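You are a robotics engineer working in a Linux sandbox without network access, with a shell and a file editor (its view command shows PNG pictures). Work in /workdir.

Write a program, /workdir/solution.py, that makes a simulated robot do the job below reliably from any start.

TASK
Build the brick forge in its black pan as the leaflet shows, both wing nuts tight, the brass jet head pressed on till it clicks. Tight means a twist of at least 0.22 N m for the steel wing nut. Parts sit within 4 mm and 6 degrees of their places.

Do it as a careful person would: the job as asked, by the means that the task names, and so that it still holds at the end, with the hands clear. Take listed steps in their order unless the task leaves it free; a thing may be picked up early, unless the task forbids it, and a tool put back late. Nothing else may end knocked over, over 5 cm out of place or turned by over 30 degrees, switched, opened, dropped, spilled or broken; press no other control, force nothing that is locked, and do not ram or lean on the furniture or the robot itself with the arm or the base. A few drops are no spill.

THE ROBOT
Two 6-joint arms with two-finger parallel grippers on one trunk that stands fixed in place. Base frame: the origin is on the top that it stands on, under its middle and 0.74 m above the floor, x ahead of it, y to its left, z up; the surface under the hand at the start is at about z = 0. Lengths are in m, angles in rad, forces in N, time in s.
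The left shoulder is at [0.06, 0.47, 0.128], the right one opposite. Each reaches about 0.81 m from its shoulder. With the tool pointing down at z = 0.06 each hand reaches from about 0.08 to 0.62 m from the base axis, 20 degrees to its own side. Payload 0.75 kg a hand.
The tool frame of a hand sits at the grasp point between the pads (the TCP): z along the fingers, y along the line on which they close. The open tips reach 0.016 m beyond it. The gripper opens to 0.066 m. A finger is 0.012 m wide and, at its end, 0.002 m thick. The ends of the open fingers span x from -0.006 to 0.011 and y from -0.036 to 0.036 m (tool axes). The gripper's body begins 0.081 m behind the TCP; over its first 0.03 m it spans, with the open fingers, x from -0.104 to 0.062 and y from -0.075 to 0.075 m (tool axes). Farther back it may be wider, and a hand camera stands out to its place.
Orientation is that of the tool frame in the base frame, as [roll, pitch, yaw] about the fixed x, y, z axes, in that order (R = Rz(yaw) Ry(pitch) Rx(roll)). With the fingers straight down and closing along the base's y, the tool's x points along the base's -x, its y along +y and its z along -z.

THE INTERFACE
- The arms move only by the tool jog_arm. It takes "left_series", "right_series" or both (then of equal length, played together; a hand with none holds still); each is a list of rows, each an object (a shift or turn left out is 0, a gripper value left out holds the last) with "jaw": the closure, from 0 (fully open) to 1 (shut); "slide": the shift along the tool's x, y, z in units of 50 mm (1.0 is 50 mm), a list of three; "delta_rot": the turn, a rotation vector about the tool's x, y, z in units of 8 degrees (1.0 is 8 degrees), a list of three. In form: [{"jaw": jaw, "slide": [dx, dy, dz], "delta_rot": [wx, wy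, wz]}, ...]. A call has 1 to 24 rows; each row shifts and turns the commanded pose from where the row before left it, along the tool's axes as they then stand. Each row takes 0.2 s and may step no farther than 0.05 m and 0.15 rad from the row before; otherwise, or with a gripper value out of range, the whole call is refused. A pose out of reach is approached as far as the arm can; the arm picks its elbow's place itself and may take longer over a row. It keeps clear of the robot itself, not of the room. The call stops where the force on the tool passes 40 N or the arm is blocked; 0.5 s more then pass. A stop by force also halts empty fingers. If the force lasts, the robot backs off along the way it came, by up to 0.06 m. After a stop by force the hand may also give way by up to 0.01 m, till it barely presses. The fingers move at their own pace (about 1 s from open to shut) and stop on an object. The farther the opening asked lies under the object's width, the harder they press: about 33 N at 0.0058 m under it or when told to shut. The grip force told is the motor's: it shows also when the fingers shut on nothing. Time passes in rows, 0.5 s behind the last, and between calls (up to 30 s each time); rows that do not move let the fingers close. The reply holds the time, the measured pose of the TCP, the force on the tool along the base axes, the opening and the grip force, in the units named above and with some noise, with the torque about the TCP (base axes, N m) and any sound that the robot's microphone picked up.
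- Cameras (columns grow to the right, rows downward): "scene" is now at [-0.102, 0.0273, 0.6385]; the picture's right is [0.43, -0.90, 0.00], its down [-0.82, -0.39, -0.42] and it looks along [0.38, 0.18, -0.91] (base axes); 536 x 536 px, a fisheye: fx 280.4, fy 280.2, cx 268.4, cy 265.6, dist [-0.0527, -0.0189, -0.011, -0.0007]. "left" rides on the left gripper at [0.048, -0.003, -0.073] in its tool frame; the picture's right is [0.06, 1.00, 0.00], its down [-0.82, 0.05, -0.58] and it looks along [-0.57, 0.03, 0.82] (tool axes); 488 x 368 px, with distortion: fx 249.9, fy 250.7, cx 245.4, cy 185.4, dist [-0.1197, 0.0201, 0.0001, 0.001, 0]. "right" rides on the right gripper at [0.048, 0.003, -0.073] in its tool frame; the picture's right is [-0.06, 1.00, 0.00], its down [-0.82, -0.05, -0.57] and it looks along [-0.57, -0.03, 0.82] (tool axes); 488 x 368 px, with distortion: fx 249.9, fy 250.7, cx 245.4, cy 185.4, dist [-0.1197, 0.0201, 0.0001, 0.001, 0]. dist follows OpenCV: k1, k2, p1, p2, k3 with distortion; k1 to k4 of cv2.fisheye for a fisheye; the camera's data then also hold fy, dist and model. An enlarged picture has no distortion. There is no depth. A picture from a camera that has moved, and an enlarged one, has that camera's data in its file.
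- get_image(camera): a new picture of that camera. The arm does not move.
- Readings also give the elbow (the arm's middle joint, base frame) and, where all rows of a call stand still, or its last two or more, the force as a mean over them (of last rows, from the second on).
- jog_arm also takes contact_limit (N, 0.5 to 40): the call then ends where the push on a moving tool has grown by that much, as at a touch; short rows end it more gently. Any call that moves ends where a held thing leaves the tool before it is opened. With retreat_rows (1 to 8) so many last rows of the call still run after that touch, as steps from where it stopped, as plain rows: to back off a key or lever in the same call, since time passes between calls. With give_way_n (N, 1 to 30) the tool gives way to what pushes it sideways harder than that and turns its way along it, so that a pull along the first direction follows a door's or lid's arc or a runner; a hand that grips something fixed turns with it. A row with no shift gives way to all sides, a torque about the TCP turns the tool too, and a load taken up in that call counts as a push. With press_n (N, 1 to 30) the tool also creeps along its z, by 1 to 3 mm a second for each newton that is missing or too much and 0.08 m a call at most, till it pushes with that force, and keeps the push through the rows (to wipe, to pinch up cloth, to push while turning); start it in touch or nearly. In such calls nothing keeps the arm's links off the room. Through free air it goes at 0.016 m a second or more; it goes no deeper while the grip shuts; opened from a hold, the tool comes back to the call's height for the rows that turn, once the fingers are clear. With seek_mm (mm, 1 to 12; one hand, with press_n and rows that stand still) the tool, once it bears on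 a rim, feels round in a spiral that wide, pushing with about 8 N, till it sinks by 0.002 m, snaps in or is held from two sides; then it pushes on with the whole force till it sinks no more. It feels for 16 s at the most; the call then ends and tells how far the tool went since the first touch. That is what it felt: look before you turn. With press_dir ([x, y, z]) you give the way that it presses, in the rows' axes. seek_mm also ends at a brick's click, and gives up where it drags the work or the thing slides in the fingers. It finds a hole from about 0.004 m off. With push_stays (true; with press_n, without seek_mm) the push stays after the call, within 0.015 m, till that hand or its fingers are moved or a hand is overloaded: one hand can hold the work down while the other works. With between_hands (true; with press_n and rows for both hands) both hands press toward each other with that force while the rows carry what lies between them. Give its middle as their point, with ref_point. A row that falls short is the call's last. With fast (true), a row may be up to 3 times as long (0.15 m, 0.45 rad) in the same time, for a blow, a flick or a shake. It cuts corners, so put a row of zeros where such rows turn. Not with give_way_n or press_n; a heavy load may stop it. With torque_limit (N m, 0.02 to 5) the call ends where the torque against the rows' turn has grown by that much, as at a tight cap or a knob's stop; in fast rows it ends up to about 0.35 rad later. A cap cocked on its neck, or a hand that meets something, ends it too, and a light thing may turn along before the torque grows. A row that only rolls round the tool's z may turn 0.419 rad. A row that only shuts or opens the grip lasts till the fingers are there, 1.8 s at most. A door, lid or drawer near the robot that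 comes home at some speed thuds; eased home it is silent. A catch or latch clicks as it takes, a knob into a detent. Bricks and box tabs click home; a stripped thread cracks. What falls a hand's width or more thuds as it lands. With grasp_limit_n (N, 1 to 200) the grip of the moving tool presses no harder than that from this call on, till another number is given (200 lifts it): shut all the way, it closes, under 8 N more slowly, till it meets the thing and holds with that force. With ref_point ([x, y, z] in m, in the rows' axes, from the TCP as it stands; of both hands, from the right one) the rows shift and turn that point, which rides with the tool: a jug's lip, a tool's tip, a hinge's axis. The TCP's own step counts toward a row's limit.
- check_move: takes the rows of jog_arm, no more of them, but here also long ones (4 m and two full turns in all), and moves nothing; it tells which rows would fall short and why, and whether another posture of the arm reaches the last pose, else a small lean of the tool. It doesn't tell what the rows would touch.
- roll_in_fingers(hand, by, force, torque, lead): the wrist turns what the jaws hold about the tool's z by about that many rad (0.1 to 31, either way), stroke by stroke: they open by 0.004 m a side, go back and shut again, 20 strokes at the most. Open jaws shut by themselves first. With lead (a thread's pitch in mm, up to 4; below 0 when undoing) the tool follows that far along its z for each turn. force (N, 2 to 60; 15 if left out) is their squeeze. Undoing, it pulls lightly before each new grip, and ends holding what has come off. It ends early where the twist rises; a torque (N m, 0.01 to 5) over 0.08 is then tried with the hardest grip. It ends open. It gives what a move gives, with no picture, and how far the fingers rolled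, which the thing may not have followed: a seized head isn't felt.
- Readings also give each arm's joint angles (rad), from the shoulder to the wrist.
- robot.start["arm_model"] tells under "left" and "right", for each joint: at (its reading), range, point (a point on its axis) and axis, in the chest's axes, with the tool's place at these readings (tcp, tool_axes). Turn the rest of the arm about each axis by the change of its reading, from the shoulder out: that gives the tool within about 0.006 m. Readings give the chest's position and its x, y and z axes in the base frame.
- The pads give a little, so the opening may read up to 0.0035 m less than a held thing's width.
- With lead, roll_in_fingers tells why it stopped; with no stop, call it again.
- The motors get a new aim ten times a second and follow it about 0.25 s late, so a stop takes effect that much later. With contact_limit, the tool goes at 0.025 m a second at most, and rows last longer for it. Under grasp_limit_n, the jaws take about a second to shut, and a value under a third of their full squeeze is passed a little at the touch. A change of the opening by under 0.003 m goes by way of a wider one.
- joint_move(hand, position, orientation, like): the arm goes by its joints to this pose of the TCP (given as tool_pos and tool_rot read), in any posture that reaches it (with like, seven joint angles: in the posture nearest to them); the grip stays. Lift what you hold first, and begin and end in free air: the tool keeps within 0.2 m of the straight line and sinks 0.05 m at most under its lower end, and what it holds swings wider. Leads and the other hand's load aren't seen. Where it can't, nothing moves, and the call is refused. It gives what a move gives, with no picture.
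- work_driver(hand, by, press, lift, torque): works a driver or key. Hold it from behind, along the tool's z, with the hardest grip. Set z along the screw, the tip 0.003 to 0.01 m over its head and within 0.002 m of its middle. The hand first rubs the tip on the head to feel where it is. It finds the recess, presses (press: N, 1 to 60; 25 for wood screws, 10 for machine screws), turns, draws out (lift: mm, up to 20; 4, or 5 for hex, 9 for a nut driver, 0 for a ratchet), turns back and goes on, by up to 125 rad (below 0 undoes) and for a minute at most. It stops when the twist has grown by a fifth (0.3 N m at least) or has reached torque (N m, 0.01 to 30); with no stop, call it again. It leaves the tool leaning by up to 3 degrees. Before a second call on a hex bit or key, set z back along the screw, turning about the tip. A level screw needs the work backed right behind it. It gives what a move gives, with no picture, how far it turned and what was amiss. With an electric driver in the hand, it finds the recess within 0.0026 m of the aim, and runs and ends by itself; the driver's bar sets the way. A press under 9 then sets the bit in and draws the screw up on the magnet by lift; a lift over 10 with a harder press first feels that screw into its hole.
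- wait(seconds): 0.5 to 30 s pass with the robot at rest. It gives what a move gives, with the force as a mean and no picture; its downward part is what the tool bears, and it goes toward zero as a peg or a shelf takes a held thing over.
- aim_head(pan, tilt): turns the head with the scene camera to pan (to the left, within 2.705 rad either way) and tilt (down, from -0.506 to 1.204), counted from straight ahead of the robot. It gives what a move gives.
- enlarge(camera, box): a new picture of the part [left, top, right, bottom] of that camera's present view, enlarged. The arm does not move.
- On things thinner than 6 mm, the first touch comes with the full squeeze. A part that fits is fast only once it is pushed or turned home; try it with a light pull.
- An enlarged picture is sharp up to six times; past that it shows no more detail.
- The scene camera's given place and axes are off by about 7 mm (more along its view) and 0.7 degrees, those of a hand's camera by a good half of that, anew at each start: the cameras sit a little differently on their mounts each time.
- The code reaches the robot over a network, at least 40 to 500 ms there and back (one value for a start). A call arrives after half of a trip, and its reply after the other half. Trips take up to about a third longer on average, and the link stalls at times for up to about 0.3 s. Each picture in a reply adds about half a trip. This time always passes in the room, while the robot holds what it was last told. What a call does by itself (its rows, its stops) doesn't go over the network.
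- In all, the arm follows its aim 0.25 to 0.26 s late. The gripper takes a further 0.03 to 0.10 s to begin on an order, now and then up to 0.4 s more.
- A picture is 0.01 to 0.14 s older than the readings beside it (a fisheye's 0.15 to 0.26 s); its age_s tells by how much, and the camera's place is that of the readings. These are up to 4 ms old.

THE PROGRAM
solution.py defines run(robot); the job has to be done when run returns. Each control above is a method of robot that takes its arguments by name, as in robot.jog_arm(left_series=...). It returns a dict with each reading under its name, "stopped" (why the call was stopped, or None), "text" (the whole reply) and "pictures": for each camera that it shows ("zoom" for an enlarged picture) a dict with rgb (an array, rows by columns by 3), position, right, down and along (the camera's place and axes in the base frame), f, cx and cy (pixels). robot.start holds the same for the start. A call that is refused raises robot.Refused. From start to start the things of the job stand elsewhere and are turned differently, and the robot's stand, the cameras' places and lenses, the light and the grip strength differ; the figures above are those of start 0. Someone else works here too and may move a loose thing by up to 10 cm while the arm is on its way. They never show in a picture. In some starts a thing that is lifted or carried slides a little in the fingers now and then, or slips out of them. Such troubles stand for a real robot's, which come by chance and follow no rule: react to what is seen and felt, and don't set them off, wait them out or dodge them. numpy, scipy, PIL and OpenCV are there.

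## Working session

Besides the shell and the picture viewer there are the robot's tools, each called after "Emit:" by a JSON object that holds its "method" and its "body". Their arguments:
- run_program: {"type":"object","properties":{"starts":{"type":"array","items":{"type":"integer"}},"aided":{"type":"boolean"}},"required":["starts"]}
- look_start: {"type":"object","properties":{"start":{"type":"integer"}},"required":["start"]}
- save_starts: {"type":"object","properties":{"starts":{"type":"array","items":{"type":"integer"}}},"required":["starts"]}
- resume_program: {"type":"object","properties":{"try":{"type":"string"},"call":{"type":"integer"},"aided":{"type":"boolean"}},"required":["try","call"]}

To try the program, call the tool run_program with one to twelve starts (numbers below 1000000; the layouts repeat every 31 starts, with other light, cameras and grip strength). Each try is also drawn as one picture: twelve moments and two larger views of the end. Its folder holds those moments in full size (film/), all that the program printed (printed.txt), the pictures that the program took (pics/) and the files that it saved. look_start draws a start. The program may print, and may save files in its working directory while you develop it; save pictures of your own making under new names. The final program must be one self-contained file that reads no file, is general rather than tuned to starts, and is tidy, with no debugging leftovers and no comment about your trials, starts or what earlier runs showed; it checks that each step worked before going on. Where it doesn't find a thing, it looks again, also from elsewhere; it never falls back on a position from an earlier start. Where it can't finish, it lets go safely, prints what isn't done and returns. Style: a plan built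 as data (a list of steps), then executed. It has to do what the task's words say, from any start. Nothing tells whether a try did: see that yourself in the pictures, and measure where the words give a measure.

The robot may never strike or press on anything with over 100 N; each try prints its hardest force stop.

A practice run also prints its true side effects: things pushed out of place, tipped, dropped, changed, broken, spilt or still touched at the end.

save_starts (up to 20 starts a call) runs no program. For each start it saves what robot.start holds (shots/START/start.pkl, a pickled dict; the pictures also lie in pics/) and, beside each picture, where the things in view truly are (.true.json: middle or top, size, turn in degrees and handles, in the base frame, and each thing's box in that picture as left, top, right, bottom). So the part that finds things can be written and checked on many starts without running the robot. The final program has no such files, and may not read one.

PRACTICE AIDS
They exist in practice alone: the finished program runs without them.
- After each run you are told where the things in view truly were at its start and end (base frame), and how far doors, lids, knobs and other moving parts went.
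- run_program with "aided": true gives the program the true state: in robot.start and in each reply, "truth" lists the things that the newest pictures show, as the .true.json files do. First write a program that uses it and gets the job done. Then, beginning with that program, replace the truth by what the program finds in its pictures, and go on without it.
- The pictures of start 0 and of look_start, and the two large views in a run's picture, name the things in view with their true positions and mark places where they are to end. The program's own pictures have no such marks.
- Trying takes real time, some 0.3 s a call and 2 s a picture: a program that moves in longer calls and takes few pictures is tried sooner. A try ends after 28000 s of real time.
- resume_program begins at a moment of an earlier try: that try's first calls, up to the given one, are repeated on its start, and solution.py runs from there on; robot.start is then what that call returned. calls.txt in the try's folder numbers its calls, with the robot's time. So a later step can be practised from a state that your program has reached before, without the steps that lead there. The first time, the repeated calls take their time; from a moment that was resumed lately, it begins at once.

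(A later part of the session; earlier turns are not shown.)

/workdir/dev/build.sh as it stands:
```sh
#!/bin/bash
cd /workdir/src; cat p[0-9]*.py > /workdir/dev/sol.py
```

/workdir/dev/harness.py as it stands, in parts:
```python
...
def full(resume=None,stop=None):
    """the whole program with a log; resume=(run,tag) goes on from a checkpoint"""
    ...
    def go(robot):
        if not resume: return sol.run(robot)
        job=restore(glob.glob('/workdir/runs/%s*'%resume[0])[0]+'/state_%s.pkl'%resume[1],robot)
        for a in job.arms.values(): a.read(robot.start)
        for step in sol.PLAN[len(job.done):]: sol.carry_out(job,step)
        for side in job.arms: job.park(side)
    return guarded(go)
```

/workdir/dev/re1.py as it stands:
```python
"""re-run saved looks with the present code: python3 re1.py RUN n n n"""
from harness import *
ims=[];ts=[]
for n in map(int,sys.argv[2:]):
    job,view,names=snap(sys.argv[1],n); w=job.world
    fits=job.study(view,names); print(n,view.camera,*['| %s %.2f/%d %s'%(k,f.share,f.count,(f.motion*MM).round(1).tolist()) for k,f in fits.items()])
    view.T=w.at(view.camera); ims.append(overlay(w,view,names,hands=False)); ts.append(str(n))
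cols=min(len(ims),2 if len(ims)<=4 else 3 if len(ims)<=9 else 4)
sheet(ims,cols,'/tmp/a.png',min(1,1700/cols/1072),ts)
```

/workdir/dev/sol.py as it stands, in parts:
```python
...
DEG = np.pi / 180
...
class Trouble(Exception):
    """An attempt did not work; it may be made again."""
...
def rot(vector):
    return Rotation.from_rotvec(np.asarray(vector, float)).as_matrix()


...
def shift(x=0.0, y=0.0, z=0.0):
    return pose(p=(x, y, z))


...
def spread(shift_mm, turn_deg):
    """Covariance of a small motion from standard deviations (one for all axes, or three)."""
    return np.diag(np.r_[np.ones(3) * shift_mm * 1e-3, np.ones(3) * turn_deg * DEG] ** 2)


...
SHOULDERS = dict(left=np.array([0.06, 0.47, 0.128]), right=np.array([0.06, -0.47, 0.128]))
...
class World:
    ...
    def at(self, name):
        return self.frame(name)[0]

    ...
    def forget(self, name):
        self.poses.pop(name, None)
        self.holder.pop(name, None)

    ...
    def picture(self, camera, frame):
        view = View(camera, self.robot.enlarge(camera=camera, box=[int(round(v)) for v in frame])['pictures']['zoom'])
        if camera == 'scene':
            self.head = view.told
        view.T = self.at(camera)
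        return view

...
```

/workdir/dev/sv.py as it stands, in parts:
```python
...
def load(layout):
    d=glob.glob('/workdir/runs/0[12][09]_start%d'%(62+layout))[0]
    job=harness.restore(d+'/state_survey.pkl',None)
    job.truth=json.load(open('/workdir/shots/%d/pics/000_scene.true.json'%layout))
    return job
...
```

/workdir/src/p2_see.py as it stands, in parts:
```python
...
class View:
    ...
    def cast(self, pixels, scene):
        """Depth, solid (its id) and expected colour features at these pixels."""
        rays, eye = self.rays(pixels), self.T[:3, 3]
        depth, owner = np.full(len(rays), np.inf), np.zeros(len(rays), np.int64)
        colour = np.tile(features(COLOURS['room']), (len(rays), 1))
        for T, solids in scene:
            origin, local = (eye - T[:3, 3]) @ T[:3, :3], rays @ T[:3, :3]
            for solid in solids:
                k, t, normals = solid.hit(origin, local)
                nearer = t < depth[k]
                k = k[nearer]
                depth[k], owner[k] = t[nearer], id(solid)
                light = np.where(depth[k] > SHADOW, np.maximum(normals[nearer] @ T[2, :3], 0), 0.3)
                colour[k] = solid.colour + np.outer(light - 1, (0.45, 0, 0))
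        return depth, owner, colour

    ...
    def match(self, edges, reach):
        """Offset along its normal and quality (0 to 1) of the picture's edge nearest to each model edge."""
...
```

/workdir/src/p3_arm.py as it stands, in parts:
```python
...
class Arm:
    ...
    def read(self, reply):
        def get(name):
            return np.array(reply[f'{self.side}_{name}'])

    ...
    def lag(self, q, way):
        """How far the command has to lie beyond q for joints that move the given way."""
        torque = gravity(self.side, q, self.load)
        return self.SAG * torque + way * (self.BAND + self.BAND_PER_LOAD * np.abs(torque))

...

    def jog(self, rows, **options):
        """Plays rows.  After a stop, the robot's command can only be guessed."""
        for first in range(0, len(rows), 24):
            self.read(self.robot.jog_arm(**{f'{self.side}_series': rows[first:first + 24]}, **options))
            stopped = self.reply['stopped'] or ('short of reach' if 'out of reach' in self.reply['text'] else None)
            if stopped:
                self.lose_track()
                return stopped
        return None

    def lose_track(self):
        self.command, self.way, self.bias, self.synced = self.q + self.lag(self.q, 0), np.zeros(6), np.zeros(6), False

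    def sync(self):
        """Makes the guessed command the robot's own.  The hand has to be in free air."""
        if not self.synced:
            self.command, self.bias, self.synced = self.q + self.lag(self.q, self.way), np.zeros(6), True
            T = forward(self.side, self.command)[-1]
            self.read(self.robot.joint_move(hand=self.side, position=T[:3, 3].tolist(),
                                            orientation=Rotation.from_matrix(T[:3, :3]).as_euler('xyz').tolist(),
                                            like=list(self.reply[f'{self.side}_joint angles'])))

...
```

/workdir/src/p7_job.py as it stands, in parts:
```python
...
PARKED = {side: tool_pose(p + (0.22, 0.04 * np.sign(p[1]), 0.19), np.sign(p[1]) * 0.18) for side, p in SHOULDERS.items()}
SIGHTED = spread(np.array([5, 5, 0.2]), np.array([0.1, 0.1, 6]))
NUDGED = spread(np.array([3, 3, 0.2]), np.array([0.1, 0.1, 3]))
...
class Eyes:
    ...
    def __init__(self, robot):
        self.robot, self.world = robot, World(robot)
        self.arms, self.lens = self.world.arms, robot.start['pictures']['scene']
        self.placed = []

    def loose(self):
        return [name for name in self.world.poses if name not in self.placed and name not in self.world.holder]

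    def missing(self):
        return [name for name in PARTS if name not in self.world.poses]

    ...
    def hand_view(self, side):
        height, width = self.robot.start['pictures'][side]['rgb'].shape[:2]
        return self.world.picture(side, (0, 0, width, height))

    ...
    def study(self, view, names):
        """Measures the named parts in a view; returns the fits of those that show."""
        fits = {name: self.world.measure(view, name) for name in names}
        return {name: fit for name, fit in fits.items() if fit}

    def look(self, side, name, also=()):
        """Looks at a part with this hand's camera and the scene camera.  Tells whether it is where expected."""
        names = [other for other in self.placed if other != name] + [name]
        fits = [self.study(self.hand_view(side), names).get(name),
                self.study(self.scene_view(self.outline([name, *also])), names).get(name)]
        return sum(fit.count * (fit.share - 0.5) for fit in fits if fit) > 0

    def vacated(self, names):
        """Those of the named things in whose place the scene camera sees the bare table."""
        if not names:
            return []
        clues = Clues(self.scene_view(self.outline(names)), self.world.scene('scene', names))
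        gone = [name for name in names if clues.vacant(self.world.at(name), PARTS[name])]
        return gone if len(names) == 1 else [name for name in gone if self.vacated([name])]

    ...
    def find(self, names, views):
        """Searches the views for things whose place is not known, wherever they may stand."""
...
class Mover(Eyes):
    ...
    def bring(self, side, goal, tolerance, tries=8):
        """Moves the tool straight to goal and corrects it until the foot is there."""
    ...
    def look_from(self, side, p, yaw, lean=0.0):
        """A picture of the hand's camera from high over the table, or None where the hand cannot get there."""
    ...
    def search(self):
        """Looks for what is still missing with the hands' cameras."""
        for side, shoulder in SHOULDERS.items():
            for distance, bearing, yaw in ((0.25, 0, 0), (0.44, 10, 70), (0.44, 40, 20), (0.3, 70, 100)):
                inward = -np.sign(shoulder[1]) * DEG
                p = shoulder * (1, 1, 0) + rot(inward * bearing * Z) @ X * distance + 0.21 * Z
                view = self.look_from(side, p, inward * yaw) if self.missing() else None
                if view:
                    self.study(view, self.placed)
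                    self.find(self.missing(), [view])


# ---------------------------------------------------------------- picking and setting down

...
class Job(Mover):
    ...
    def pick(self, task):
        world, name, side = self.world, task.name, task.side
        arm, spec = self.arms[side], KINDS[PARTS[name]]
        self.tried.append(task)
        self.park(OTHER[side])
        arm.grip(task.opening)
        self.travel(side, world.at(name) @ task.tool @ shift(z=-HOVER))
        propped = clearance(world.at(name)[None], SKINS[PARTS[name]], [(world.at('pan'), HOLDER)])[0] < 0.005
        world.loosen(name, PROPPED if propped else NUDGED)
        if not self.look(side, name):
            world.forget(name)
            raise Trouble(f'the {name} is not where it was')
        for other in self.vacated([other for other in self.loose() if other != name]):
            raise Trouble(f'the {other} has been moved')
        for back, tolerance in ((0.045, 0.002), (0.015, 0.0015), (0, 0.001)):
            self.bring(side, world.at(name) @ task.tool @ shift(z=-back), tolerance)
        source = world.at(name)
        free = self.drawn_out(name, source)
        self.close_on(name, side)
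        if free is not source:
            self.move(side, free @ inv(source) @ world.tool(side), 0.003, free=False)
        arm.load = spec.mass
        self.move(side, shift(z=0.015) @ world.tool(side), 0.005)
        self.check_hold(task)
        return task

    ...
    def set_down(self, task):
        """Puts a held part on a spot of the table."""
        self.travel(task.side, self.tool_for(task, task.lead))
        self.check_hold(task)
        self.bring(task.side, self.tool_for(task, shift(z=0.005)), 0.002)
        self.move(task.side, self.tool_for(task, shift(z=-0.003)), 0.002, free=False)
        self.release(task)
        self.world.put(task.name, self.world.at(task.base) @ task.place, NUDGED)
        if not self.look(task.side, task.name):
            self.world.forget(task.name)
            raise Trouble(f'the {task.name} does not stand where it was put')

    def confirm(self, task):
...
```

View /tmp/a.png

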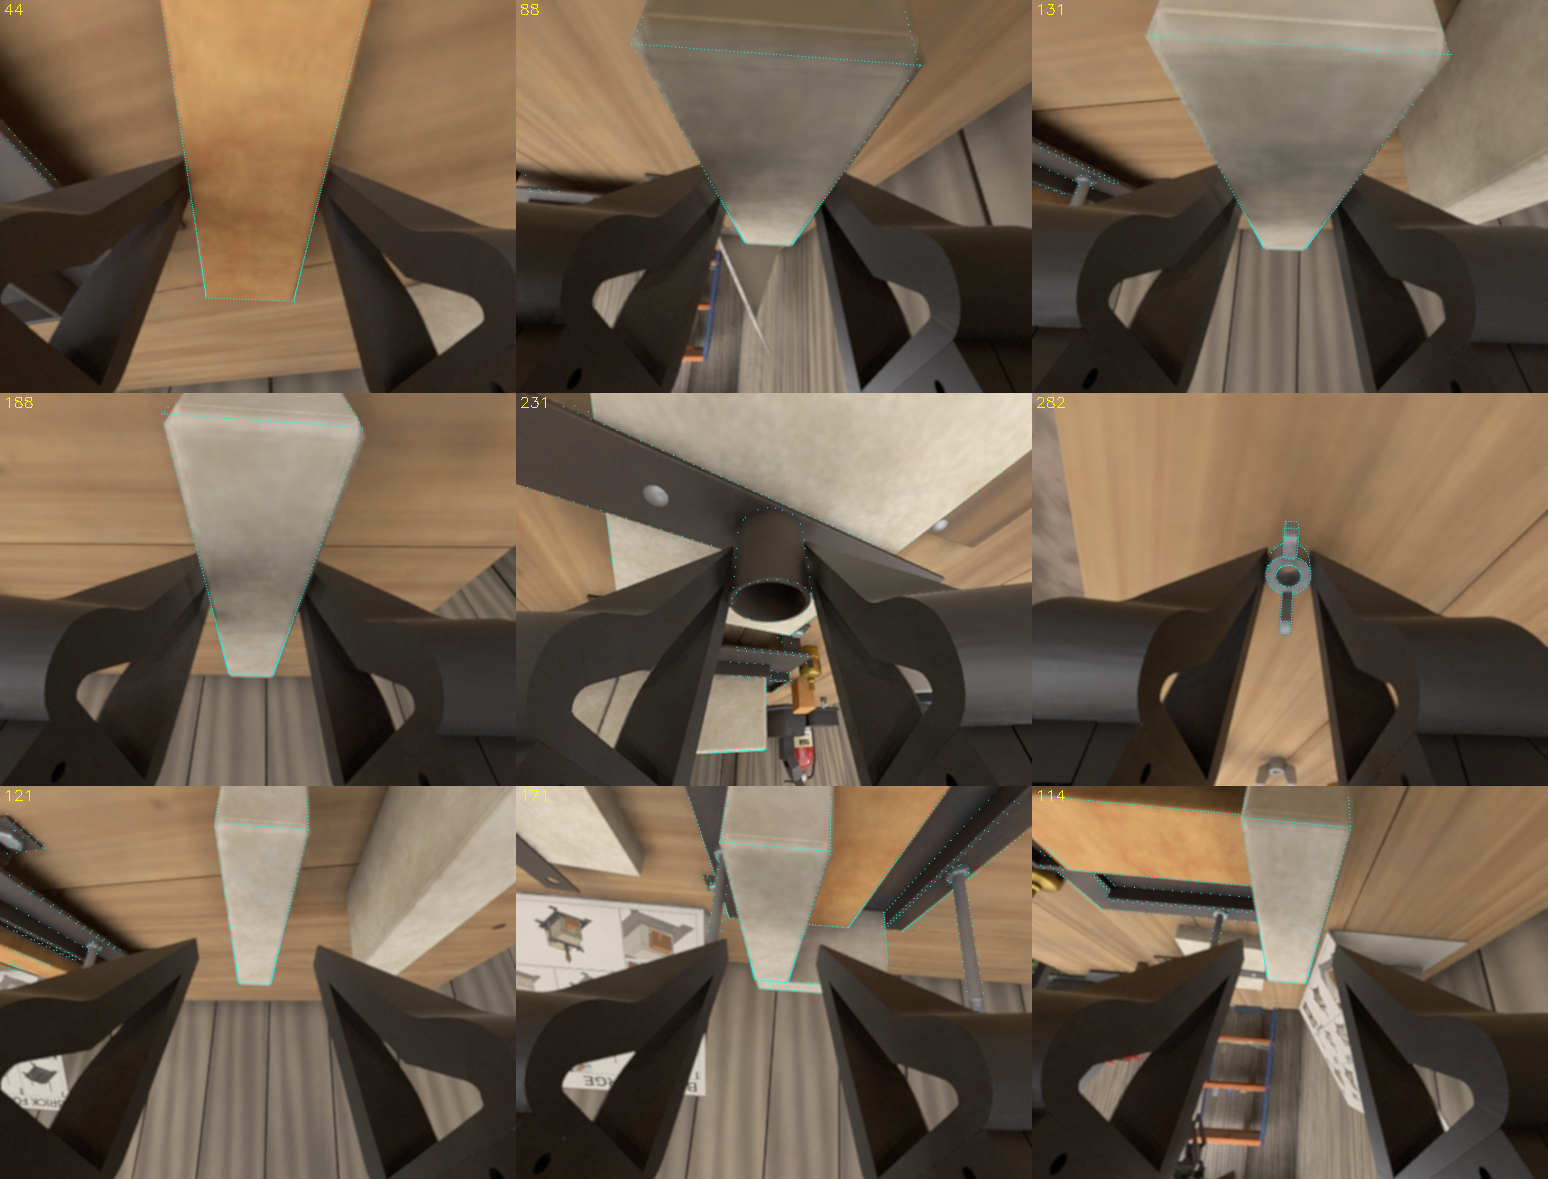

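```bash
cd /workdir && sed -i 's/np.maximum(normals\[nearer\] @ T\[2, :3\], 0), 0.3)/np.maximum(normals[nearer] @ T[2, :3], 0), 0.9)/' src/p2_see.py && bash dev/build.sh; cd dev; export OMP_NUM_THREADS=1 OPENBLAS_NUM_THREADS=1; python3 re1.py 021 44 88 131 188 231 282 121 171 114 49 94 194 237 288
```

```text
44 left | pan 0.26/10 [0.1, -0.2, 0.4, 0.0, -0.0, -0.0] | tile 0.87/152 [-2.1, 0.4, -0.2, -0.0, -0.4, -0.2]
88 left | back wall 0.75/78 [-1.3, -0.5, 0.8, -0.6, -0.0, 0.1]
131 left | pan 0.48/32 [-0.4, 0.3, -1.1, 0.0, 0.0, -0.0] | first wall 0.86/81 [0.1, 0.9, 0.7, 0.6, -0.2, -0.3]
188 left | second wall 0.84/125 [-0.1, 0.2, 0.9, 0.1, 0.0, -0.1]
231 right | pan 0.58/33 [-0.3, -0.3, -0.5, 0.0, 0.0, 0.0] | first wall 0.97/22 [0.4, 0.7, 2.3, -0.1, -0.0, -0.0] | roof 0.87/129 [1.9, -1.5, -0.9, -0.8, 0.0, -0.2]
282 left | first nut 0.88/148 [-0.2, -0.0, 1.1, -0.3, 0.5, -0.6]
121 left | pan 0.53/55 [0.9, -0.5, 1.2, -0.1, 0.1, 0.2] | tile 0.95/20 [0.5, -0.3, 1.3, 0.1, 0.1, -0.1] | first wall 0.95/118 [-0.6, 1.0, -0.3, -0.0, 0.2, -0.1]
171 left | pan 0.90/147 [-0.5, -0.1, -0.3, 0.0, 0.1, 0.0] | tile 1.00/48 [-0.0, -0.4, 0.5, -0.0, 0.0, -0.1] | back wall 0.97/56 [-0.1, -0.2, 0.5, -0.2, 0.0, -0.0] | first wall 0.94/88 [0.4, 0.7, -0.5, -0.5, 0.1, 0.3]
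114 left | pan 0.93/58 [0.4, -0.1, -0.3, 0.0, -0.1, 0.1] | tile 0.89/75 [0.3, -0.0, 0.5, -0.0, -0.0, -0.0] | back wall 0.94/93 [0.7, -0.4, 1.5, -0.2, 0.9, -0.3]
49 left | pan 0.87/61 [0.3, 0.5, 1.9, -0.0, -0.0, -0.0] | tile 0.92/153 [0.5, 0.0, 0.3, -0.1, 0.1, 0.1]
94 left | pan 0.96/42 [0.7, -0.3, -0.4, 0.1, -0.2, 0.0] | tile 1.00/17 [0.1, 0.3, 0.2, 0.1, -0.0, 0.0] | back wall 0.71/76 [0.5, -0.7, 0.1, -0.5, 0.1, 0.1]
194 left | tile 1.00/40 [-0.0, -0.1, -0.1, -0.0, -0.0, 0.0] | first wall 0.82/22 [0.1, -0.4, 1.1, -0.3, -0.1, 0.1] | second wall 0.83/118 [0.6, 0.1, 0.2, 0.1, -0.1, 0.0]
237 right | roof 0.86/131 [0.0, -0.1, -0.1, -0.2, 0.1, -0.2]
288 left | pan 0.94/43 [-0.2, 0.0, 0.4, -0.0, 0.1, -0.1] | roof 0.94/129 [0.2, 0.7, -0.5, -0.3, 1.2, -0.0] | first nut 0.89/149 [0.6, -0.0, 1.1, -0.1, -0.5, -0.2]
```

```bash
cd /workdir && python3 - <<'EOF'
p='src/p3_arm.py'; s=open(p).read()
a=s.index('    def jog(self'); b=s.index('    def sync(self)')
s=s[:a]+'''    def jog(self, rows, **options):
        """Plays rows.  After a stop, the robot's command can only be guessed."""
        for first in range(0, len(rows), 24):
            try:
                self.read(self.robot.jog_arm(**{f'{self.side}_series': rows[first:first + 24]}, **options))
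                stopped = self.reply['stopped'] or ('short of reach' if 'out of reach' in self.reply['text'] else None)
            except self.robot.Refused as refusal:
                stopped = f'refused ({refusal})'
            if stopped:
                self.command, self.way, self.bias, self.synced = self.q + self.lag(self.q, 0), np.zeros(6), np.zeros(6), False
                return stopped
        return None

'''+s[b:]
open(p,'w').write(s)
p='src/p7_job.py'; s=open(p).read()
s=s.replace('''        if not self.look(side, name):
            world.forget(name)
            raise Trouble(f'the {name} is not where it was')
        for other in self.vacated([other for other in self.loose() if other != name]):
            raise Trouble(f'the {other} has been moved')
        for back, tolerance in ((0.045, 0.002), (0.015, 0.0015), (0, 0.001)):
            self.bring(side, world.at(name) @ task.tool @ shift(z=-back), tolerance)
''','''        self.expect(side, name)
        for other in self.vacated([other for other in self.loose() if other != name]):
            raise Trouble(f'the {other} has been moved')
        for back, tolerance in ((0.035, 0.0015), (0, 0.001)):
            self.bring(side, world.at(name) @ task.tool @ shift(z=-back), tolerance)
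            fit = self.study(self.hand_view(side), [name]).get(name)
            if not fit or fit.share < 0.55:
                self.expect(side, name)
''')
s=s.replace('''    def vacated(self, names):''','''    def expect(self, side, name):
        """Looks at a loose part, and forgets its place if it is not there."""
        if not self.look(side, name):
            self.world.forget(name)
            raise Trouble(f'the {name} is not where it should be')

    def vacated(self, names):''')
s=s.replace('''        if not self.look(task.side, task.name):
            self.world.forget(task.name)
            raise Trouble(f'the {task.name} does not stand where it was put')
''','''        self.expect(task.side, task.name)
''')
a=s.index('        for side, shoulder in SHOULDERS.items():\n            for distance'); b=s.index('# ---------------------------------------------------------------- picking')
s=s[:a]+'''        for lookouts in LOOKOUTS:
            for side, shoulder in SHOULDERS.items():
                for distance, bearing, yaw, lean in lookouts:
                    inward = -np.sign(shoulder[1]) * DEG
                    p = shoulder * (1, 1, 0) + rot(inward * bearing * Z) @ X * distance + 0.21 * Z
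                    view = self.look_from(side, p, inward * yaw, lean * DEG) if self.missing() else None
                    if view:
                        self.study(view, self.placed)
                        self.find(self.missing(), [view])


'''+s[b:]
s=s.replace('''SIGHTED = spread(''','''# Where a hand searches from: its distance from the shoulder, and its bearing, yaw and lean toward the middle (degrees).
LOOKOUTS = [[(0.52, 28, 85, 20)], [(0.25, 0, 0, 0), (0.44, 10, 70, 0), (0.44, 40, 20, 0), (0.3, 70, 100, 0)]]
SIGHTED = spread(''',1)
open(p,'w').write(s)
EOF
bash dev/build.sh; cat > solution.py <<'EOF'
import sys; sys.path.insert(0,'/workdir/dev')
from harness import *
run=full(('021',6))
EOF
```

```text
(no output)
```

Emit:
{"method": "resume_program", "body": {"try": "021_start0", "call": 261}}

```text
start 0: the program ran to its end; ended at 428 s after 10 calls; force stops 0; side effects: none; picture: runs/022_start0/film.png
truly, at the start (base frame, m): orange hearth tile middle [0.443, 0.178, 0.013], turned 71.0 degrees; back wall brick middle [0.579, 0.315, 0.043], turned -83.0 degrees; long wall brick middle [0.308, 0.299, 0.043], turned -101.0 degrees; long wall brick middle [0.291, 0.393, 0.043], turned -93.0 degrees; orange door brick middle [0.165, 0.109, 0.028], turned 103.0 degrees; forge roof middle [0.355, -0.26, 0.031], turned 173.0 degrees; burner tube middle [0.168, -0.312, 0.058], turned -127.0 degrees; steel wing nut middle [0.117, 0.005, 0.013], turned 21.0 degrees; steel wing nut middle [0.027, 0.262, 0.013], turned -72.0 degrees; brass jet head middle [0.233, -0.058, 0.027], turned -38.0 degrees; leaflet middle [0.601, -0.355, 0.133], turned -91.0 degrees
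truly, at the end (base frame, m): orange hearth tile middle [0.37, 0.0, 0.041], turned 90.0 degrees; back wall brick middle [0.462, 0.001, 0.071], turned -89.0 degrees; long wall brick middle [0.37, -0.048, 0.071], turned -90.0 degrees; long wall brick middle [0.37, 0.048, 0.071], turned -90.0 degrees; orange door brick middle [0.165, 0.109, 0.028], turned 103.0 degrees; forge roof middle [0.388, 0.0, 0.144], turned 90.0 degrees; burner tube middle [0.168, -0.312, 0.058], turned -127.0 degrees; steel wing nut middle [0.117, 0.005, 0.013], turned 21.0 degrees; steel wing nut middle [0.027, 0.262, 0.013], turned -72.0 degrees; brass jet head middle [0.233, -0.058, 0.027], turned -38.0 degrees; leaflet middle [0.601, -0.355, 0.133], turned -91.0 degrees
             ~~~~^^^^^
  File "/workdir/dev/sol.py", line 1355, in pick
    self.expect(side, name)
    ~~~~~~~~~~~^^^^^^^^^^^^
  File "/workdir/dev/sol.py", line 1023, in expect
    if not self.look(side, name):
           ~~~~~~~~~^^^^^^^^^^^^
  File "/workdir/dev/sol.py", line 1017, in look
    fits = [self.study(self.hand_view(side), names).get(name),
                       ~~~~~~~~~~~~~~^^^^^^
  File "/workdir/dev/sol.py", line 1003, in hand_view
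    height, width = self.robot.start['pictures'][side]['rgb'].shape[:2]
                    ~~~~~~~~~~~~~~~~~~~~~~~~~~~~^^^^^^
KeyError: 'left'

cpu 1 sim 428 calls 271
```

```bash
cd /workdir && python3 - <<'EOF'
p='src/p7_job.py'; s=open(p).read()
s=s.replace('''        self.placed = []
''','''        self.frames = {side: (0, 0, *np.shape(robot.start['pictures'][side]['rgb'])[1::-1]) for side in self.arms}
        self.placed = []
''')
s=s.replace('''        height, width = self.robot.start['pictures'][side]['rgb'].shape[:2]
        return self.world.picture(side, (0, 0, width, height))''','''        return self.world.picture(side, self.frames[side])''')
open(p,'w').write(s)
p='dev/harness.py'; s=open(p).read()
s=s.replace("        for a in job.arms.values(): a.read(robot.start)\n","        for a in job.arms.values(): a.read(robot.start)\n        job.frames={s:(0,0,488,368) for s in job.arms}\n")
open(p,'w').write(s)
EOF
bash dev/build.sh
```

```text
(no output)
```

Emit:
{"method": "resume_program", "body": {"try": "021_start0", "call": 261}}

```text
start 0: the program ran to its end; ended at 1416 s after 893 calls; force stops 0; side effects: none; picture: runs/023_start0/film.png
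truly, at the start (base frame, m): orange hearth tile middle [0.443, 0.178, 0.013], turned 71.0 degrees; back wall brick middle [0.579, 0.315, 0.043], turned -83.0 degrees; long wall brick middle [0.308, 0.299, 0.043], turned -101.0 degrees; long wall brick middle [0.291, 0.393, 0.043], turned -93.0 degrees; orange door brick middle [0.165, 0.109, 0.028], turned 103.0 degrees; forge roof middle [0.355, -0.26, 0.031], turned 173.0 degrees; burner tube middle [0.168, -0.312, 0.058], turned -127.0 degrees; steel wing nut middle [0.117, 0.005, 0.013], turned 21.0 degrees; steel wing nut middle [0.027, 0.262, 0.013], turned -72.0 degrees; brass jet head middle [0.233, -0.058, 0.027], turned -38.0 degrees; leaflet middle [0.601, -0.355, 0.133], turned -91.0 degrees
truly, at the end (base frame, m): orange hearth tile middle [0.37, 0.0, 0.041], turned 90.0 degrees; back wall brick middle [0.462, 0.001, 0.071], turned -89.0 degrees; long wall brick middle [0.37, -0.048, 0.071], turned -90.0 degrees; long wall brick middle [0.37, 0.046, 0.07], turned -90.0 degrees; orange door brick middle [0.165, 0.109, 0.028], turned 103.0 degrees; forge roof middle [0.386, 0.001, 0.144], turned 89.0 degrees; burner tube middle [0.168, -0.312, 0.058], turned -127.0 degrees; steel wing nut middle [0.386, -0.089, 0.154], turned -117.0 degrees; steel wing nut middle [0.386, 0.089, 0.152], turned -90.0 degrees; brass jet head middle [0.233, -0.058, 0.027], turned -38.0 degrees; leaflet middle [0.601, -0.355, 0.133], turned -91.0 degrees
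[412] start the right wing nut: the second nut is not where it should be
[1138] tighten the right wing nut: the right arm was short of reach
[1142] tighten the right wing nut: no way for the right hand
[1145] tighten the right wing nut: no way for the right hand
[1148] tighten the right wing nut: no way for the right hand
[1151] tighten the right wing nut: no way for the right hand
[1154] tighten the right wing nut: no way for the right hand
  File "/workdir/dev/harness.py", line 59, in run
    try: f(Wrap(robot))
         ~^^^^^^^^^^^^^
  File "/workdir/dev/harness.py", line 88, in go
    for step in sol.PLAN[len(job.done):]: sol.carry_out(job,step)
                                          ~~~~~~~~~~~~~^^^^^^^^^^
  File "/workdir/dev/harness.py", line 73, in carry2
    log('STEP',step.title); carry(job,step); checkpoint(job,len(job.done))
                            ~~~~~^^^^^^^^^^
  File "/workdir/dev/sol.py", line 1701, in carry_out
    raise Trouble(f'could not {step.title}')
sol.Trouble: could not tighten the right wing nut

cpu 41 sim 1416 calls 1154
```

```bash
cd /workdir; cat > dev/lg.py <<'EOF'
"""print calls of a run: lg.py RUN from to"""
import sys,glob,pickle,re,numpy as np
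d=glob.glob('/workdir/runs/%s*'%sys.argv[1])[0]; a,b=int(sys.argv[2]),int(sys.argv[3])
recs,moves=pickle.load(open(d+'/recs.pkl','rb')); L={}
for ln in open(d+'/log.txt'):
    m=re.match(r'\[(\d+) \d+\](.*)',ln)
    if m: L.setdefault(int(m[1]),[]).append(m[2])
for n,name,k,r in recs:
    if not a<=n<=b: continue
    ls=L.get(n,[])
    if name=='jog_arm' and not any('  mv' in l for l in ls):
        side='left' if 'left_series' in k else 'right'; rows=k[side+'_series']
        what='jaw %.2f'%rows[0]['jaw'] if 'jaw' in rows[0] else 'roll %.2f'%(sum(x['delta_rot'][2] for x in rows)*8*np.pi/180)
        print(n,side[0],what,'q6',r[side+'_joint angles'][-1],'z',r[side+'_tool_pos'][2],'open',r[side+'_opening'],'F',r[side+'_contact_force'],'T',r[side+'_torque'],r.get('heard') or '')
    for l in ls: print(n,l[:190])
EOF
python3 dev/lg.py 023 262 415
```

```text
262    mv right 1 err [0.3, 0.6, -2.3, -0.3, 0.3, -0.1] F [-2.8, -6.4, -2.7] 
263 r roll 0.31 q6 0.311 z 0.2209 open 0.0366 F [4.4, 3.0, 0.5] T [-0.01, -0.17, -0.02] 
264 r roll 0.31 q6 0.065 z 0.2821 open 0.0366 F [0.0, -0.5, -2.0] T [-0.05, -0.13, -0.03] 
265    mv right 52 err [0.7, -2.6, 1.8, -0.5, 0.0, 0.1] F [2.0, 0.6, -1.0] 
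266    mv right 1 err [1.1, 0.6, -1.5, -0.2, 0.3, 0.2] F [-1.4, 0.5, -1.4] 
267 l jaw 0.42 q6 0.037 z 0.3208 open 0.0384 F [2.8, 0.5, 2.6] T [0.0, 0.16, -0.01] 
268 l roll 0.46 q6 0.204 z 0.1687 open 0.0384 F [1.0, -1.5, 1.0] T [-0.06, 0.0, 0.02] 
269 l roll 0.48 q6 0.351 z 0.1683 open 0.0384 F [0.9, -1.1, 1.9] T [0.12, 0.02, 0.02] 
270    mv left 71 err [-4.3, 0.5, -1.3, 0.6, 1.3, 0.3] F [0.6, -2.0, 0.7] 
271    mv left 5 err [-1.0, 2.3, -3.6, 0.3, 0.4, 0.1] F [-0.1, 0.1, 2.7] 
272  look left | pan 0.16/9  | first nut 0.94/109 [-3.0, 1.9, -0.0, -0.0, 0.0, -0.6]
273  look scene | first nut 0.90/102 [2.3, -1.1, 0.1, -0.0, -0.0, 0.0]
275    mv left 3 err [0.4, -0.1, 1.5, 0.1, -0.1, -0.0] F [0.0, 0.1, 2.9] 
276  look left | first nut 0.95/114 
277    mv left 4 err [-1.4, 1.9, 0.3, 0.1, -0.1, 0.3] F [-0.2, -1.1, 1.9] 
278    mv left 1 err [-0.2, 0.0, 0.6, 0.0, 0.3, -0.3] F [-0.2, -1.0, 1.7] 
279  look left | first nut 0.91/137 
280 l jaw 1.00 q6 0.508 z 0.019 open 0.0178 F [0.1, -1.9, 4.8] T [0.05, 0.03, -0.03] 
282    mv left 4 err [-0.2, -3.0, 3.0, -0.5, 0.2, -0.2] F [0.4, 1.0, -3.6] 
283  look left | first nut 0.87/141 [0.2, -0.4, 0.7, -0.2, 1.1, -0.2]
284  look scene | first nut 0.94/11 
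285 l roll -1.55 q6 1.489 z 0.036 open 0.0178 F [-2.0, 3.6, -1.1] T [-0.15, -0.05, 0.02] 
286 l roll -1.18 q6 2.431 z 0.1822 open 0.0178 F [-5.0, 5.0, -2.4] T [-0.11, -0.1, 0.02] 
287    mv left 52 err [5.0, 4.7, -7.4, 1.0, -0.3, 0.6] F [-5.4, 5.6, -3.3] 
288    mv left 1 err [1.8, 1.8, -1.6, 0.1, -0.3, -0.1] F [6.2, -7.0, 1.9] 
289    mv left 1 err [1.6, -0.1, 1.2, -0.1, 0.0, -0.2] F [4.9, -5.8, 0.4] 
290    mv left 1 err [-1.1, 0.5, -1.4, 0.2, 0.4, -0.0] F [2.9, -5.0, 0.5] 
291    mv left 1 err [0.4, -1.2, 1.0, -0.1, -0.1, -0.0] F [2.8, -3.2, -0.5] 
292    mv left 1 err [0.2, -0.5, -0.6, -0.0, -0.1, 0.2] F [-1.0, 0.7, -1.8] 
293  look left | pan 0.90/44  | roof 0.94/132 [0.1, 1.1, -0.7, -0.4, 1.2, -0.1] | first nut 0.82/148 [0.9, 0.0, 1.4, -0.1, -1.3, -0.4]
294  look scene | pan 0.82/302  | tile 0.65/72  | first wall 0.53/39  | second wall 0.58/48  | roof 0.71/250  | first nut 0.95/17 
295    mv left 2 err [-0.7, 0.5, 1.5, -0.0, -0.1, 0.1] F [-5.0, 5.8, -3.1] 
296    mv left 1 err [-0.9, 0.1, 1.5, 0.2, 0.1, -0.1] F [-3.0, 4.1, -3.1] 
297    mv left 1 err [0.4, 0.1, -0.4, -0.1, -0.1, -0.1] F [-5.6, 6.4, -2.7] 
298    mv left 6 err [-0.1, 0.3, -5.0, 0.3, 0.3, -0.0] F [6.2, -6.1, 4.8] contact
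299 l roll 3.04 q6 -0.45 z 0.1665 open 0.0178 F [1.4, -2.0, -7.6] T [-0.25, -0.05, 0.06] 
300 l roll 2.16 q6 -2.606 z 0.166 open 0.0178 F [6.7, -6.7, 1.3] T [0.02, 0.2, 0.04] 
301    mv left 5 err [0.0, 0.2, 7.8, -0.5, -0.3, 0.2] F [-2.3, 2.8, -12.5] contact
302    mv left 1 err [-0.0, 0.1, -0.1, -0.3, -0.2, 0.2] F [5.8, -6.7, 0.9] contact
303 l jaw 0.00 q6 -2.608 z 0.1674 open 0.0661 F [6.4, -6.8, 1.4] T [0.14, 0.1, 0.03] 
303  CHECKPOINT 7
303  OFFSET first nut [-1.2, 2.3, 2.5] [0.5, -0.8, 62.3]
303  STEP tighten the left wing nut
304 l roll -3.13 q6 0.52 z 0.168 open 0.0661 F [0.9, -2.3, -2.1] T [0.03, -0.04, 0.01] 
305    mv left 1 err [0.5, -0.6, -2.3, -0.0, 0.3, 0.1] F [-4.4, 4.8, -1.5] 
306 l jaw 1.00 q6 0.524 z 0.1695 open 0.0177 F [-3.6, 4.5, -0.7] T [0.01, -0.11, 0.0] 
307 l roll 3.02 q6 -2.484 z 0.169 open 0.0177 F [2.3, -0.9, 3.6] T [-0.04, 0.15, 0.03] 
308 l roll 0.13 q6 -2.606 z 0.169 open 0.0177 F [1.6, 0.0, 1.8] T [-0.05, 0.06, 0.07] 
309 l jaw 0.00 q6 -2.616 z 0.1665 open 0.066 F [3.0, -1.7, 2.4] T [0.0, 0.08, 0.03] 
310 l roll -3.14 q6 0.515 z 0.1682 open 0.066 F [0.6, -0.7, 0.3] T [0.09, 0.06, 0.01] 
311 l jaw 1.00 q6 0.525 z 0.1679 open 0.018 F [-1.7, 1.6, -0.2] T [0.04, -0.17, -0.02] 
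312 l roll 3.02 q6 -2.485 z 0.1672 open 0.018 F [1.4, -1.9, 4.8] T [0.09, 0.02, 0.03] 
313 l roll 0.13 q6 -2.609 z 0.1672 open 0.018 F [1.9, -1.8, 5.4] T [0.12, 0.05, 0.07] 
314 l jaw 0.00 q6 -2.613 z 0.1673 open 0.0657 F [0.8, -0.2, 1.1] T [0.06, 0.12, 0.01] 
315  look left | pan 0.86/38  | roof 0.80/108  | first nut 0.86/148 [-0.1, -0.0, -0.4, -0.7, 0.3, 1.9]
316 l roll -3.17 q6 0.543 z 0.1684 open 0.0657 F [-0.9, 1.4, 0.3] T [0.15, 0.08, 0.01] 
317    mv left 1 err [-0.7, -0.1, -0.8, 0.0, 0.1, 0.0] F [4.3, -5.3, 1.8] 
318 l jaw 1.00 q6 0.557 z 0.1665 open 0.0178 F [4.9, -5.5, -1.0] T [0.05, 0.08, 0.01] 
319 l roll 3.02 q6 -2.447 z 0.1662 open 0.0178 F [4.5, -4.5, -0.1] T [-0.03, 0.08, 0.06] 
320 l roll 0.13 q6 -2.576 z 0.1662 open 0.0178 F [3.1, -3.9, -0.5] T [-0.1, 0.1, 0.04] 
321 l jaw 0.00 q6 -2.578 z 0.1674 open 0.0661 F [1.6, -2.0, 0.1] T [0.07, 0.04, -0.02] 
322 l roll -3.14 q6 0.555 z 0.1673 open 0.0661 F [2.9, -2.9, -0.6] T [-0.17, -0.07, 0.02] 
323    mv left 1 err [0.8, 0.3, -0.8, -0.0, -0.0, 0.0] F [4.5, -4.7, 1.2] 
324 l jaw 1.00 q6 0.567 z 0.1676 open 0.0175 F [4.9, -5.7, 0.2] T [0.13, 0.03, -0.02] 
325 l roll 3.02 q6 -2.436 z 0.1669 open 0.0175 F [5.8, -5.4, -0.1] T [0.01, 0.19, 0.07] 
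326 l roll 0.13 q6 -2.562 z 0.1669 open 0.0175 F [6.5, -5.9, 0.0] T [0.0, 0.18, 0.07] 
327 l jaw 0.00 q6 -2.574 z 0.1672 open 0.0659 F [4.2, -5.7, 1.0] T [0.0, 0.05, -0.01] 
328 l roll -3.14 q6 0.553 z 0.1673 open 0.0659 F [1.5, -1.7, -0.9] T [-0.11, -0.08, 0.0] 
329    mv left 1 err [0.0, -0.4, 0.9, 0.1, -0.2, 0.1] F [-5.5, 5.3, -2.2] 
330 l jaw 1.00 q6 0.564 z 0.1652 open 0.0178 F [-3.4, 3.7, 1.2] T [-0.01, -0.09, -0.02] 
331 l roll 3.02 q6 -2.442 z 0.1646 open 0.0178 F [-3.3, 3.8, -0.1] T [-0.16, -0.06, 0.03] 
332 l roll 0.13 q6 -2.573 z 0.1646 open 0.0178 F [-5.5, 5.5, -0.6] T [-0.25, -0.12, 0.05] 
333 l jaw 0.00 q6 -2.574 z 0.1646 open 0.0661 F [-1.5, 1.3, -0.3] T [0.11, 0.1, 0.02] 
334 l roll -3.14 q6 0.559 z 0.1649 open 0.0661 F [-4.3, 4.3, -0.1] T [0.0, -0.03, 0.04] 
335    mv left 1 err [-0.7, -0.2, 0.3, 0.0, 0.1, -0.0] F [-0.3, 1.6, 0.7] 
336 l jaw 1.00 q6 0.569 z 0.1643 open 0.0181 F [-3.5, 4.6, -0.7] T [-0.08, 0.02, -0.02] 
337 l roll 3.02 q6 -2.435 z 0.1637 open 0.0181 F [-3.5, 4.4, -0.6] T [-0.09, -0.06, 0.04] 
338 l roll 0.13 q6 -2.56 z 0.1636 open 0.0181 F [-4.5, 5.7, 0.1] T [-0.25, -0.09, 0.08] 
339 l jaw 0.00 q6 -2.569 z 0.1636 open 0.0658 F [-1.6, 1.0, -0.2] T [0.05, 0.1, -0.01] 
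340  look left | pan 0.88/40  | roof 0.78/95  | first nut 0.85/146 [0.1, 0.1, -0.6, -1.0, -0.1, 1.5]
341 l roll -3.16 q6 0.581 z 0.1643 open 0.0658 F [-4.3, 5.0, -2.3] T [-0.08, -0.15, 0.0] 
342    mv left 1 err [0.0, 0.8, 1.0, -0.2, -0.1, 0.0] F [6.4, -7.9, 2.0] 
343 l jaw 1.00 q6 0.592 z 0.1638 open 0.0176 F [0.2, 1.0, -3.9] T [-0.19, -0.13, 0.01] 
344 l roll 3.02 q6 -2.409 z 0.163 open 0.0176 F [2.9, -3.7, 0.7] T [-0.15, 0.06, 0.03] 
345 l roll 0.13 q6 -2.539 z 0.163 open 0.0176 F [2.0, -3.9, -1.7] T [0.11, -0.08, 0.05] 
346 l jaw 0.00 q6 -2.546 z 0.1633 open 0.0654 F [3.0, -3.7, -0.2] T [0.1, 0.0, 0.03] 
347 l roll -3.15 q6 0.593 z 0.164 open 0.0654 F [4.7, -5.5, 1.0] T [0.11, 0.06, -0.03] 
348    mv left 1 err [0.2, -0.4, 0.0, -0.1, -0.1, -0.1] F [4.0, -4.3, 0.1] 
349 l jaw 1.00 q6 0.602 z 0.1643 open 0.0178 F [5.7, -6.0, -0.2] T [0.3, 0.14, 0.0] 
350 l roll 3.02 q6 -2.409 z 0.1638 open 0.0178 F [-0.4, 0.8, -3.3] T [-0.17, 0.01, 0.0] 
351 l roll 0.13 q6 -2.532 z 0.1638 open 0.0178 F [-1.1, -0.2, -4.5] T [-0.18, -0.04, 0.05] 
352 l jaw 0.00 q6 -2.539 z 0.1641 open 0.0661 F [-0.1, -0.8, -1.7] T [-0.14, -0.04, 0.02] 
353 l roll -3.14 q6 0.586 z 0.1647 open 0.0661 F [3.7, -5.4, 0.1] T [0.1, 0.11, 0.01] 
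354    mv left 1 err [0.7, 0.2, -0.5, 0.2, 0.0, 0.1] F [-4.7, 4.9, -1.4] 
355 l jaw 1.00 q6 0.599 z 0.1634 open 0.0178 F [0.4, 0.2, 3.1] T [0.12, 0.08, -0.04] 
356 l roll 3.02 q6 -2.414 z 0.1628 open 0.0178 F [-5.3, 5.9, -0.6] T [-0.2, -0.11, 0.02] 
357 l roll 0.13 q6 -2.536 z 0.1628 open 0.0178 F [-6.4, 6.1, 0.1] T [-0.3, -0.09, 0.04] 
358 l jaw 0.00 q6 -2.541 z 0.1628 open 0.0659 F [-2.6, 2.9, -0.6] T [-0.02, 0.04, -0.02] 
359 l roll -3.14 q6 0.592 z 0.162 open 0.0659 F [-2.3, 3.1, -1.5] T [-0.11, -0.07, 0.02] 
360 l jaw 1.00 q6 0.593 z 0.1621 open 0.0177 F [-1.7, 3.0, 0.4] T [-0.06, -0.05, -0.01] 
361 l roll 3.02 q6 -2.417 z 0.1616 open 0.0177 F [-2.7, 2.4, 0.1] T [0.02, -0.1, 0.06] 
362 l roll 0.13 q6 -2.539 z 0.1615 open 0.0177 F [-3.3, 3.6, 0.4] T [-0.21, -0.04, 0.05] 
363 l jaw 0.00 q6 -2.548 z 0.1616 open 0.066 F [-1.9, 1.7, -0.9] T [-0.05, 0.04, -0.02] 
364  look left | pan 0.85/42  | roof 0.80/83  | first nut 0.81/148 [-0.5, -0.8, -0.4, -0.3, -0.1, 1.7]
365 l roll -3.17 q6 0.618 z 0.1623 open 0.066 F [-3.2, 2.9, -1.4] T [-0.05, -0.06, 0.05] 
366 l jaw 1.00 q6 0.627 z 0.1623 open 0.0176 F [-1.3, 0.8, 0.8] T [-0.05, 0.02, 0.0] 
367 l roll 3.02 q6 -2.381 z 0.1618 open 0.0176 F [-2.0, 1.7, 1.0] T [0.05, -0.13, 0.05] 
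368 l roll 0.13 q6 -2.501 z 0.1618 open 0.0176 F [-2.2, 0.7, 1.1] T [0.04, -0.07, 0.08] 
369 l jaw 0.00 q6 -2.517 z 0.1619 open 0.0657 F [-1.9, 2.2, -0.7] T [0.01, 0.04, -0.01] 
370 l roll -3.14 q6 0.616 z 0.161 open 0.0657 F [3.9, -3.9, 1.6] T [0.11, 0.11, 0.01] 
371 l jaw 1.00 q6 0.623 z 0.1608 open 0.0178 F [-2.1, 1.4, 0.1] T [0.08, -0.14, -0.01] 
372 l roll 3.02 q6 -0.96 z 0.1605 open 0.0175 F [2.7, -1.6, 2.3] T [0.13, 0.21, -0.08] 
372  STOPPED stopped in row 14 (left hand): the torque grew by the amount asked; the commanded pose is now the measured one
373 l roll 0.03 q6 -0.963 z 0.1605 open 0.0175 F [-0.5, 1.3, 0.7] T [0.0, 0.05, 0.08] 
374 l roll 0.03 q6 -0.993 z 0.1605 open 0.0175 F [-1.4, 1.6, -1.2] T [-0.09, -0.09, 0.1] 
375 l roll 0.03 q6 -1.007 z 0.1605 open 0.0175 F [1.5, -2.1, 1.7] T [0.03, 0.0, 0.18] 
376 l roll 0.03 q6 -1.033 z 0.1605 open 0.0175 F [-1.2, 1.1, 0.0] T [-0.03, -0.01, 0.26] 
377 l roll 0.03 q6 -1.061 z 0.1605 open 0.0176 F [-2.5, 0.7, 0.1] T [-0.07, -0.1, 0.32] 
378 l roll 0.03 q6 -1.093 z 0.1604 open 0.0176 F [1.2, -2.2, 1.6] T [-0.01, -0.06, 0.27] 
379 l roll 0.03 q6 -1.122 z 0.1604 open 0.0177 F [-2.2, 1.2, 0.3] T [-0.09, -0.08, 0.26] 
380 l roll 0.03 q6 -1.155 z 0.1604 open 0.0179 F [-1.5, 1.8, -0.3] T [-0.07, -0.1, 0.23] 
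381 l roll 0.03 q6 -1.185 z 0.1604 open 0.0179 F [-1.0, 1.0, 0.7] T [-0.11, -0.06, 0.24] 
382 l roll 0.03 q6 -1.218 z 0.1605 open 0.0179 F [1.4, -2.9, 1.2] T [-0.02, -0.04, 0.19] 
383 l roll 0.03 q6 -1.25 z 0.1605 open 0.0179 F [1.4, -2.2, 1.8] T [-0.01, 0.01, 0.18] 
384 l roll 0.03 q6 -1.29 z 0.1605 open 0.0179 F [-2.7, 1.0, 1.0] T [-0.17, -0.1, 0.13] 
385 l roll 0.03 q6 -1.316 z 0.1605 open 0.0179 F [1.5, -2.4, 2.1] T [-0.05, 0.02, 0.16] 
386 l roll 0.03 q6 -1.344 z 0.1605 open 0.0177 F [0.6, -2.2, 3.6] T [-0.1, -0.02, 0.16] 
387 l roll 0.03 q6 -1.36 z 0.1605 open 0.0177 F [-1.2, 1.0, 1.0] T [0.01, -0.06, 0.32] 
388 l roll 0.03 q6 -1.37 z 0.1605 open 0.0177 F [-0.9, 1.2, 0.3] T [-0.04, 0.03, 0.47] 
389 l roll 0.03 q6 -1.382 z 0.1605 open 0.0179 F [2.5, -3.3, 4.1] T [0.32, 0.23, 0.59] 
390 l roll 0.03 q6 -1.388 z 0.1606 open 0.0179 F [-4.2, 0.9, -0.3] T [-0.04, 0.04, 0.9] 
391 l roll -0.15 q6 -1.347 z 0.1605 open 0.0179 F [1.7, -1.8, 1.7] T [0.1, 0.2, -0.12] 
392 l jaw 0.00 q6 -1.339 z 0.1605 open 0.0655 F [0.3, -1.9, 0.3] T [0.03, 0.11, 0.0] 
393    mv left 6 err [0.2, -0.8, 2.4, -0.2, -0.1, -0.7] F [-5.0, 6.8, -1.9] 
394  look left | pan 0.87/83 [0.6, 1.1, 0.2, 0.0, -0.1, -0.1] | back wall 0.61/30  | second wall 0.48/52  | roof 0.65/95  | first nut 0.55/118 [0.2, 0.3, -1.5, 0.0, -0.2, 27.6]
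395  look scene | pan 0.81/300  | tile 0.64/72  | first wall 0.46/48  | second wall 0.51/48  | roof 0.58/223  | first nut 0.55/133 [1.0, -0.0, 1.4, -0.6, 1.2, 1.4]
395  CHECKPOINT 8
395  OFFSET first nut [-0.3, -0.1, 0.4] [-0.4, 0.8, 29.0]
395  STEP start the right wing nut
395  PICK second nut right cost 0.1 lean -0 open 0.039 at [0.124, 0.006, -0.0] 21
397    mv left 1 err [0.1, -0.3, 1.1, 0.0, 0.0, -0.2] F [-5.6, 6.9, -3.9] 
398 l roll -1.21 q6 -0.651 z 0.2105 open 0.0655 F [6.1, -1.6, 1.7] T [0.05, 0.16, -0.05] 
399    mv left 48 err [-1.7, 0.4, 1.4, -0.1, -0.3, 0.2] F [3.3, 0.6, 0.8] 
400    mv left 1 err [1.0, -0.5, -0.1, 0.0, -0.2, -0.2] F [2.3, 0.6, 2.0] 
401 r jaw 0.42 q6 0.021 z 0.322 open 0.0392 F [-1.1, 0.1, -1.5] T [-0.04, -0.08, -0.06] 
402 r roll -0.20 q6 0.419 z 0.1695 open 0.0392 F [-4.0, -1.9, -1.5] T [0.04, -0.13, 0.02] 
403 r roll -0.20 q6 0.81 z 0.1716 open 0.0392 F [-3.2, -4.0, -2.2] T [0.14, -0.07, 0.02] 
404    mv right 66 err [-2.3, 0.5, 2.6, 0.6, 1.1, -0.2] F [-0.6, -5.9, -3.0] 
405    mv right 5 err [-4.5, -0.8, -1.4, -0.4, 0.0, 0.4] F [0.1, 1.0, 1.7] 
406  look right | pan 0.64/59 [-1.0, 5.4, 1.0, 0.1, -0.1, 0.3] | tile 1.00/55 [0.4, 0.1, 1.4, 0.1, 0.3, 0.0] | second wall 0.91/33  | second nut 0.94/132 [-0.8, 1.3, -0.1, 0.0, -0.0, 0.3]
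407  look scene | second nut 0.82/130 [0.6, -1.4, 0.0, 0.0, -0.0, 0.3]
409    mv right 3 err [-1.1, -0.1, 0.2, 0.1, 0.2, 0.3] F [-0.7, 1.1, 2.8] 
410  look right | second nut 0.01/141 
411  look right | pan 0.54/49  | tile 1.00/30  | second wall 0.95/18  | second nut 0.01/141 
412  look scene | second nut 0.01/27 
412  PRINT start the right wing nut: the second nut is not where it should be
415 r jaw 0.28 q6 1.101 z 0.0602 open 0.0468 F [0.0, -2.4, 0.8] T [0.06, -0.01, -0.02] 
```

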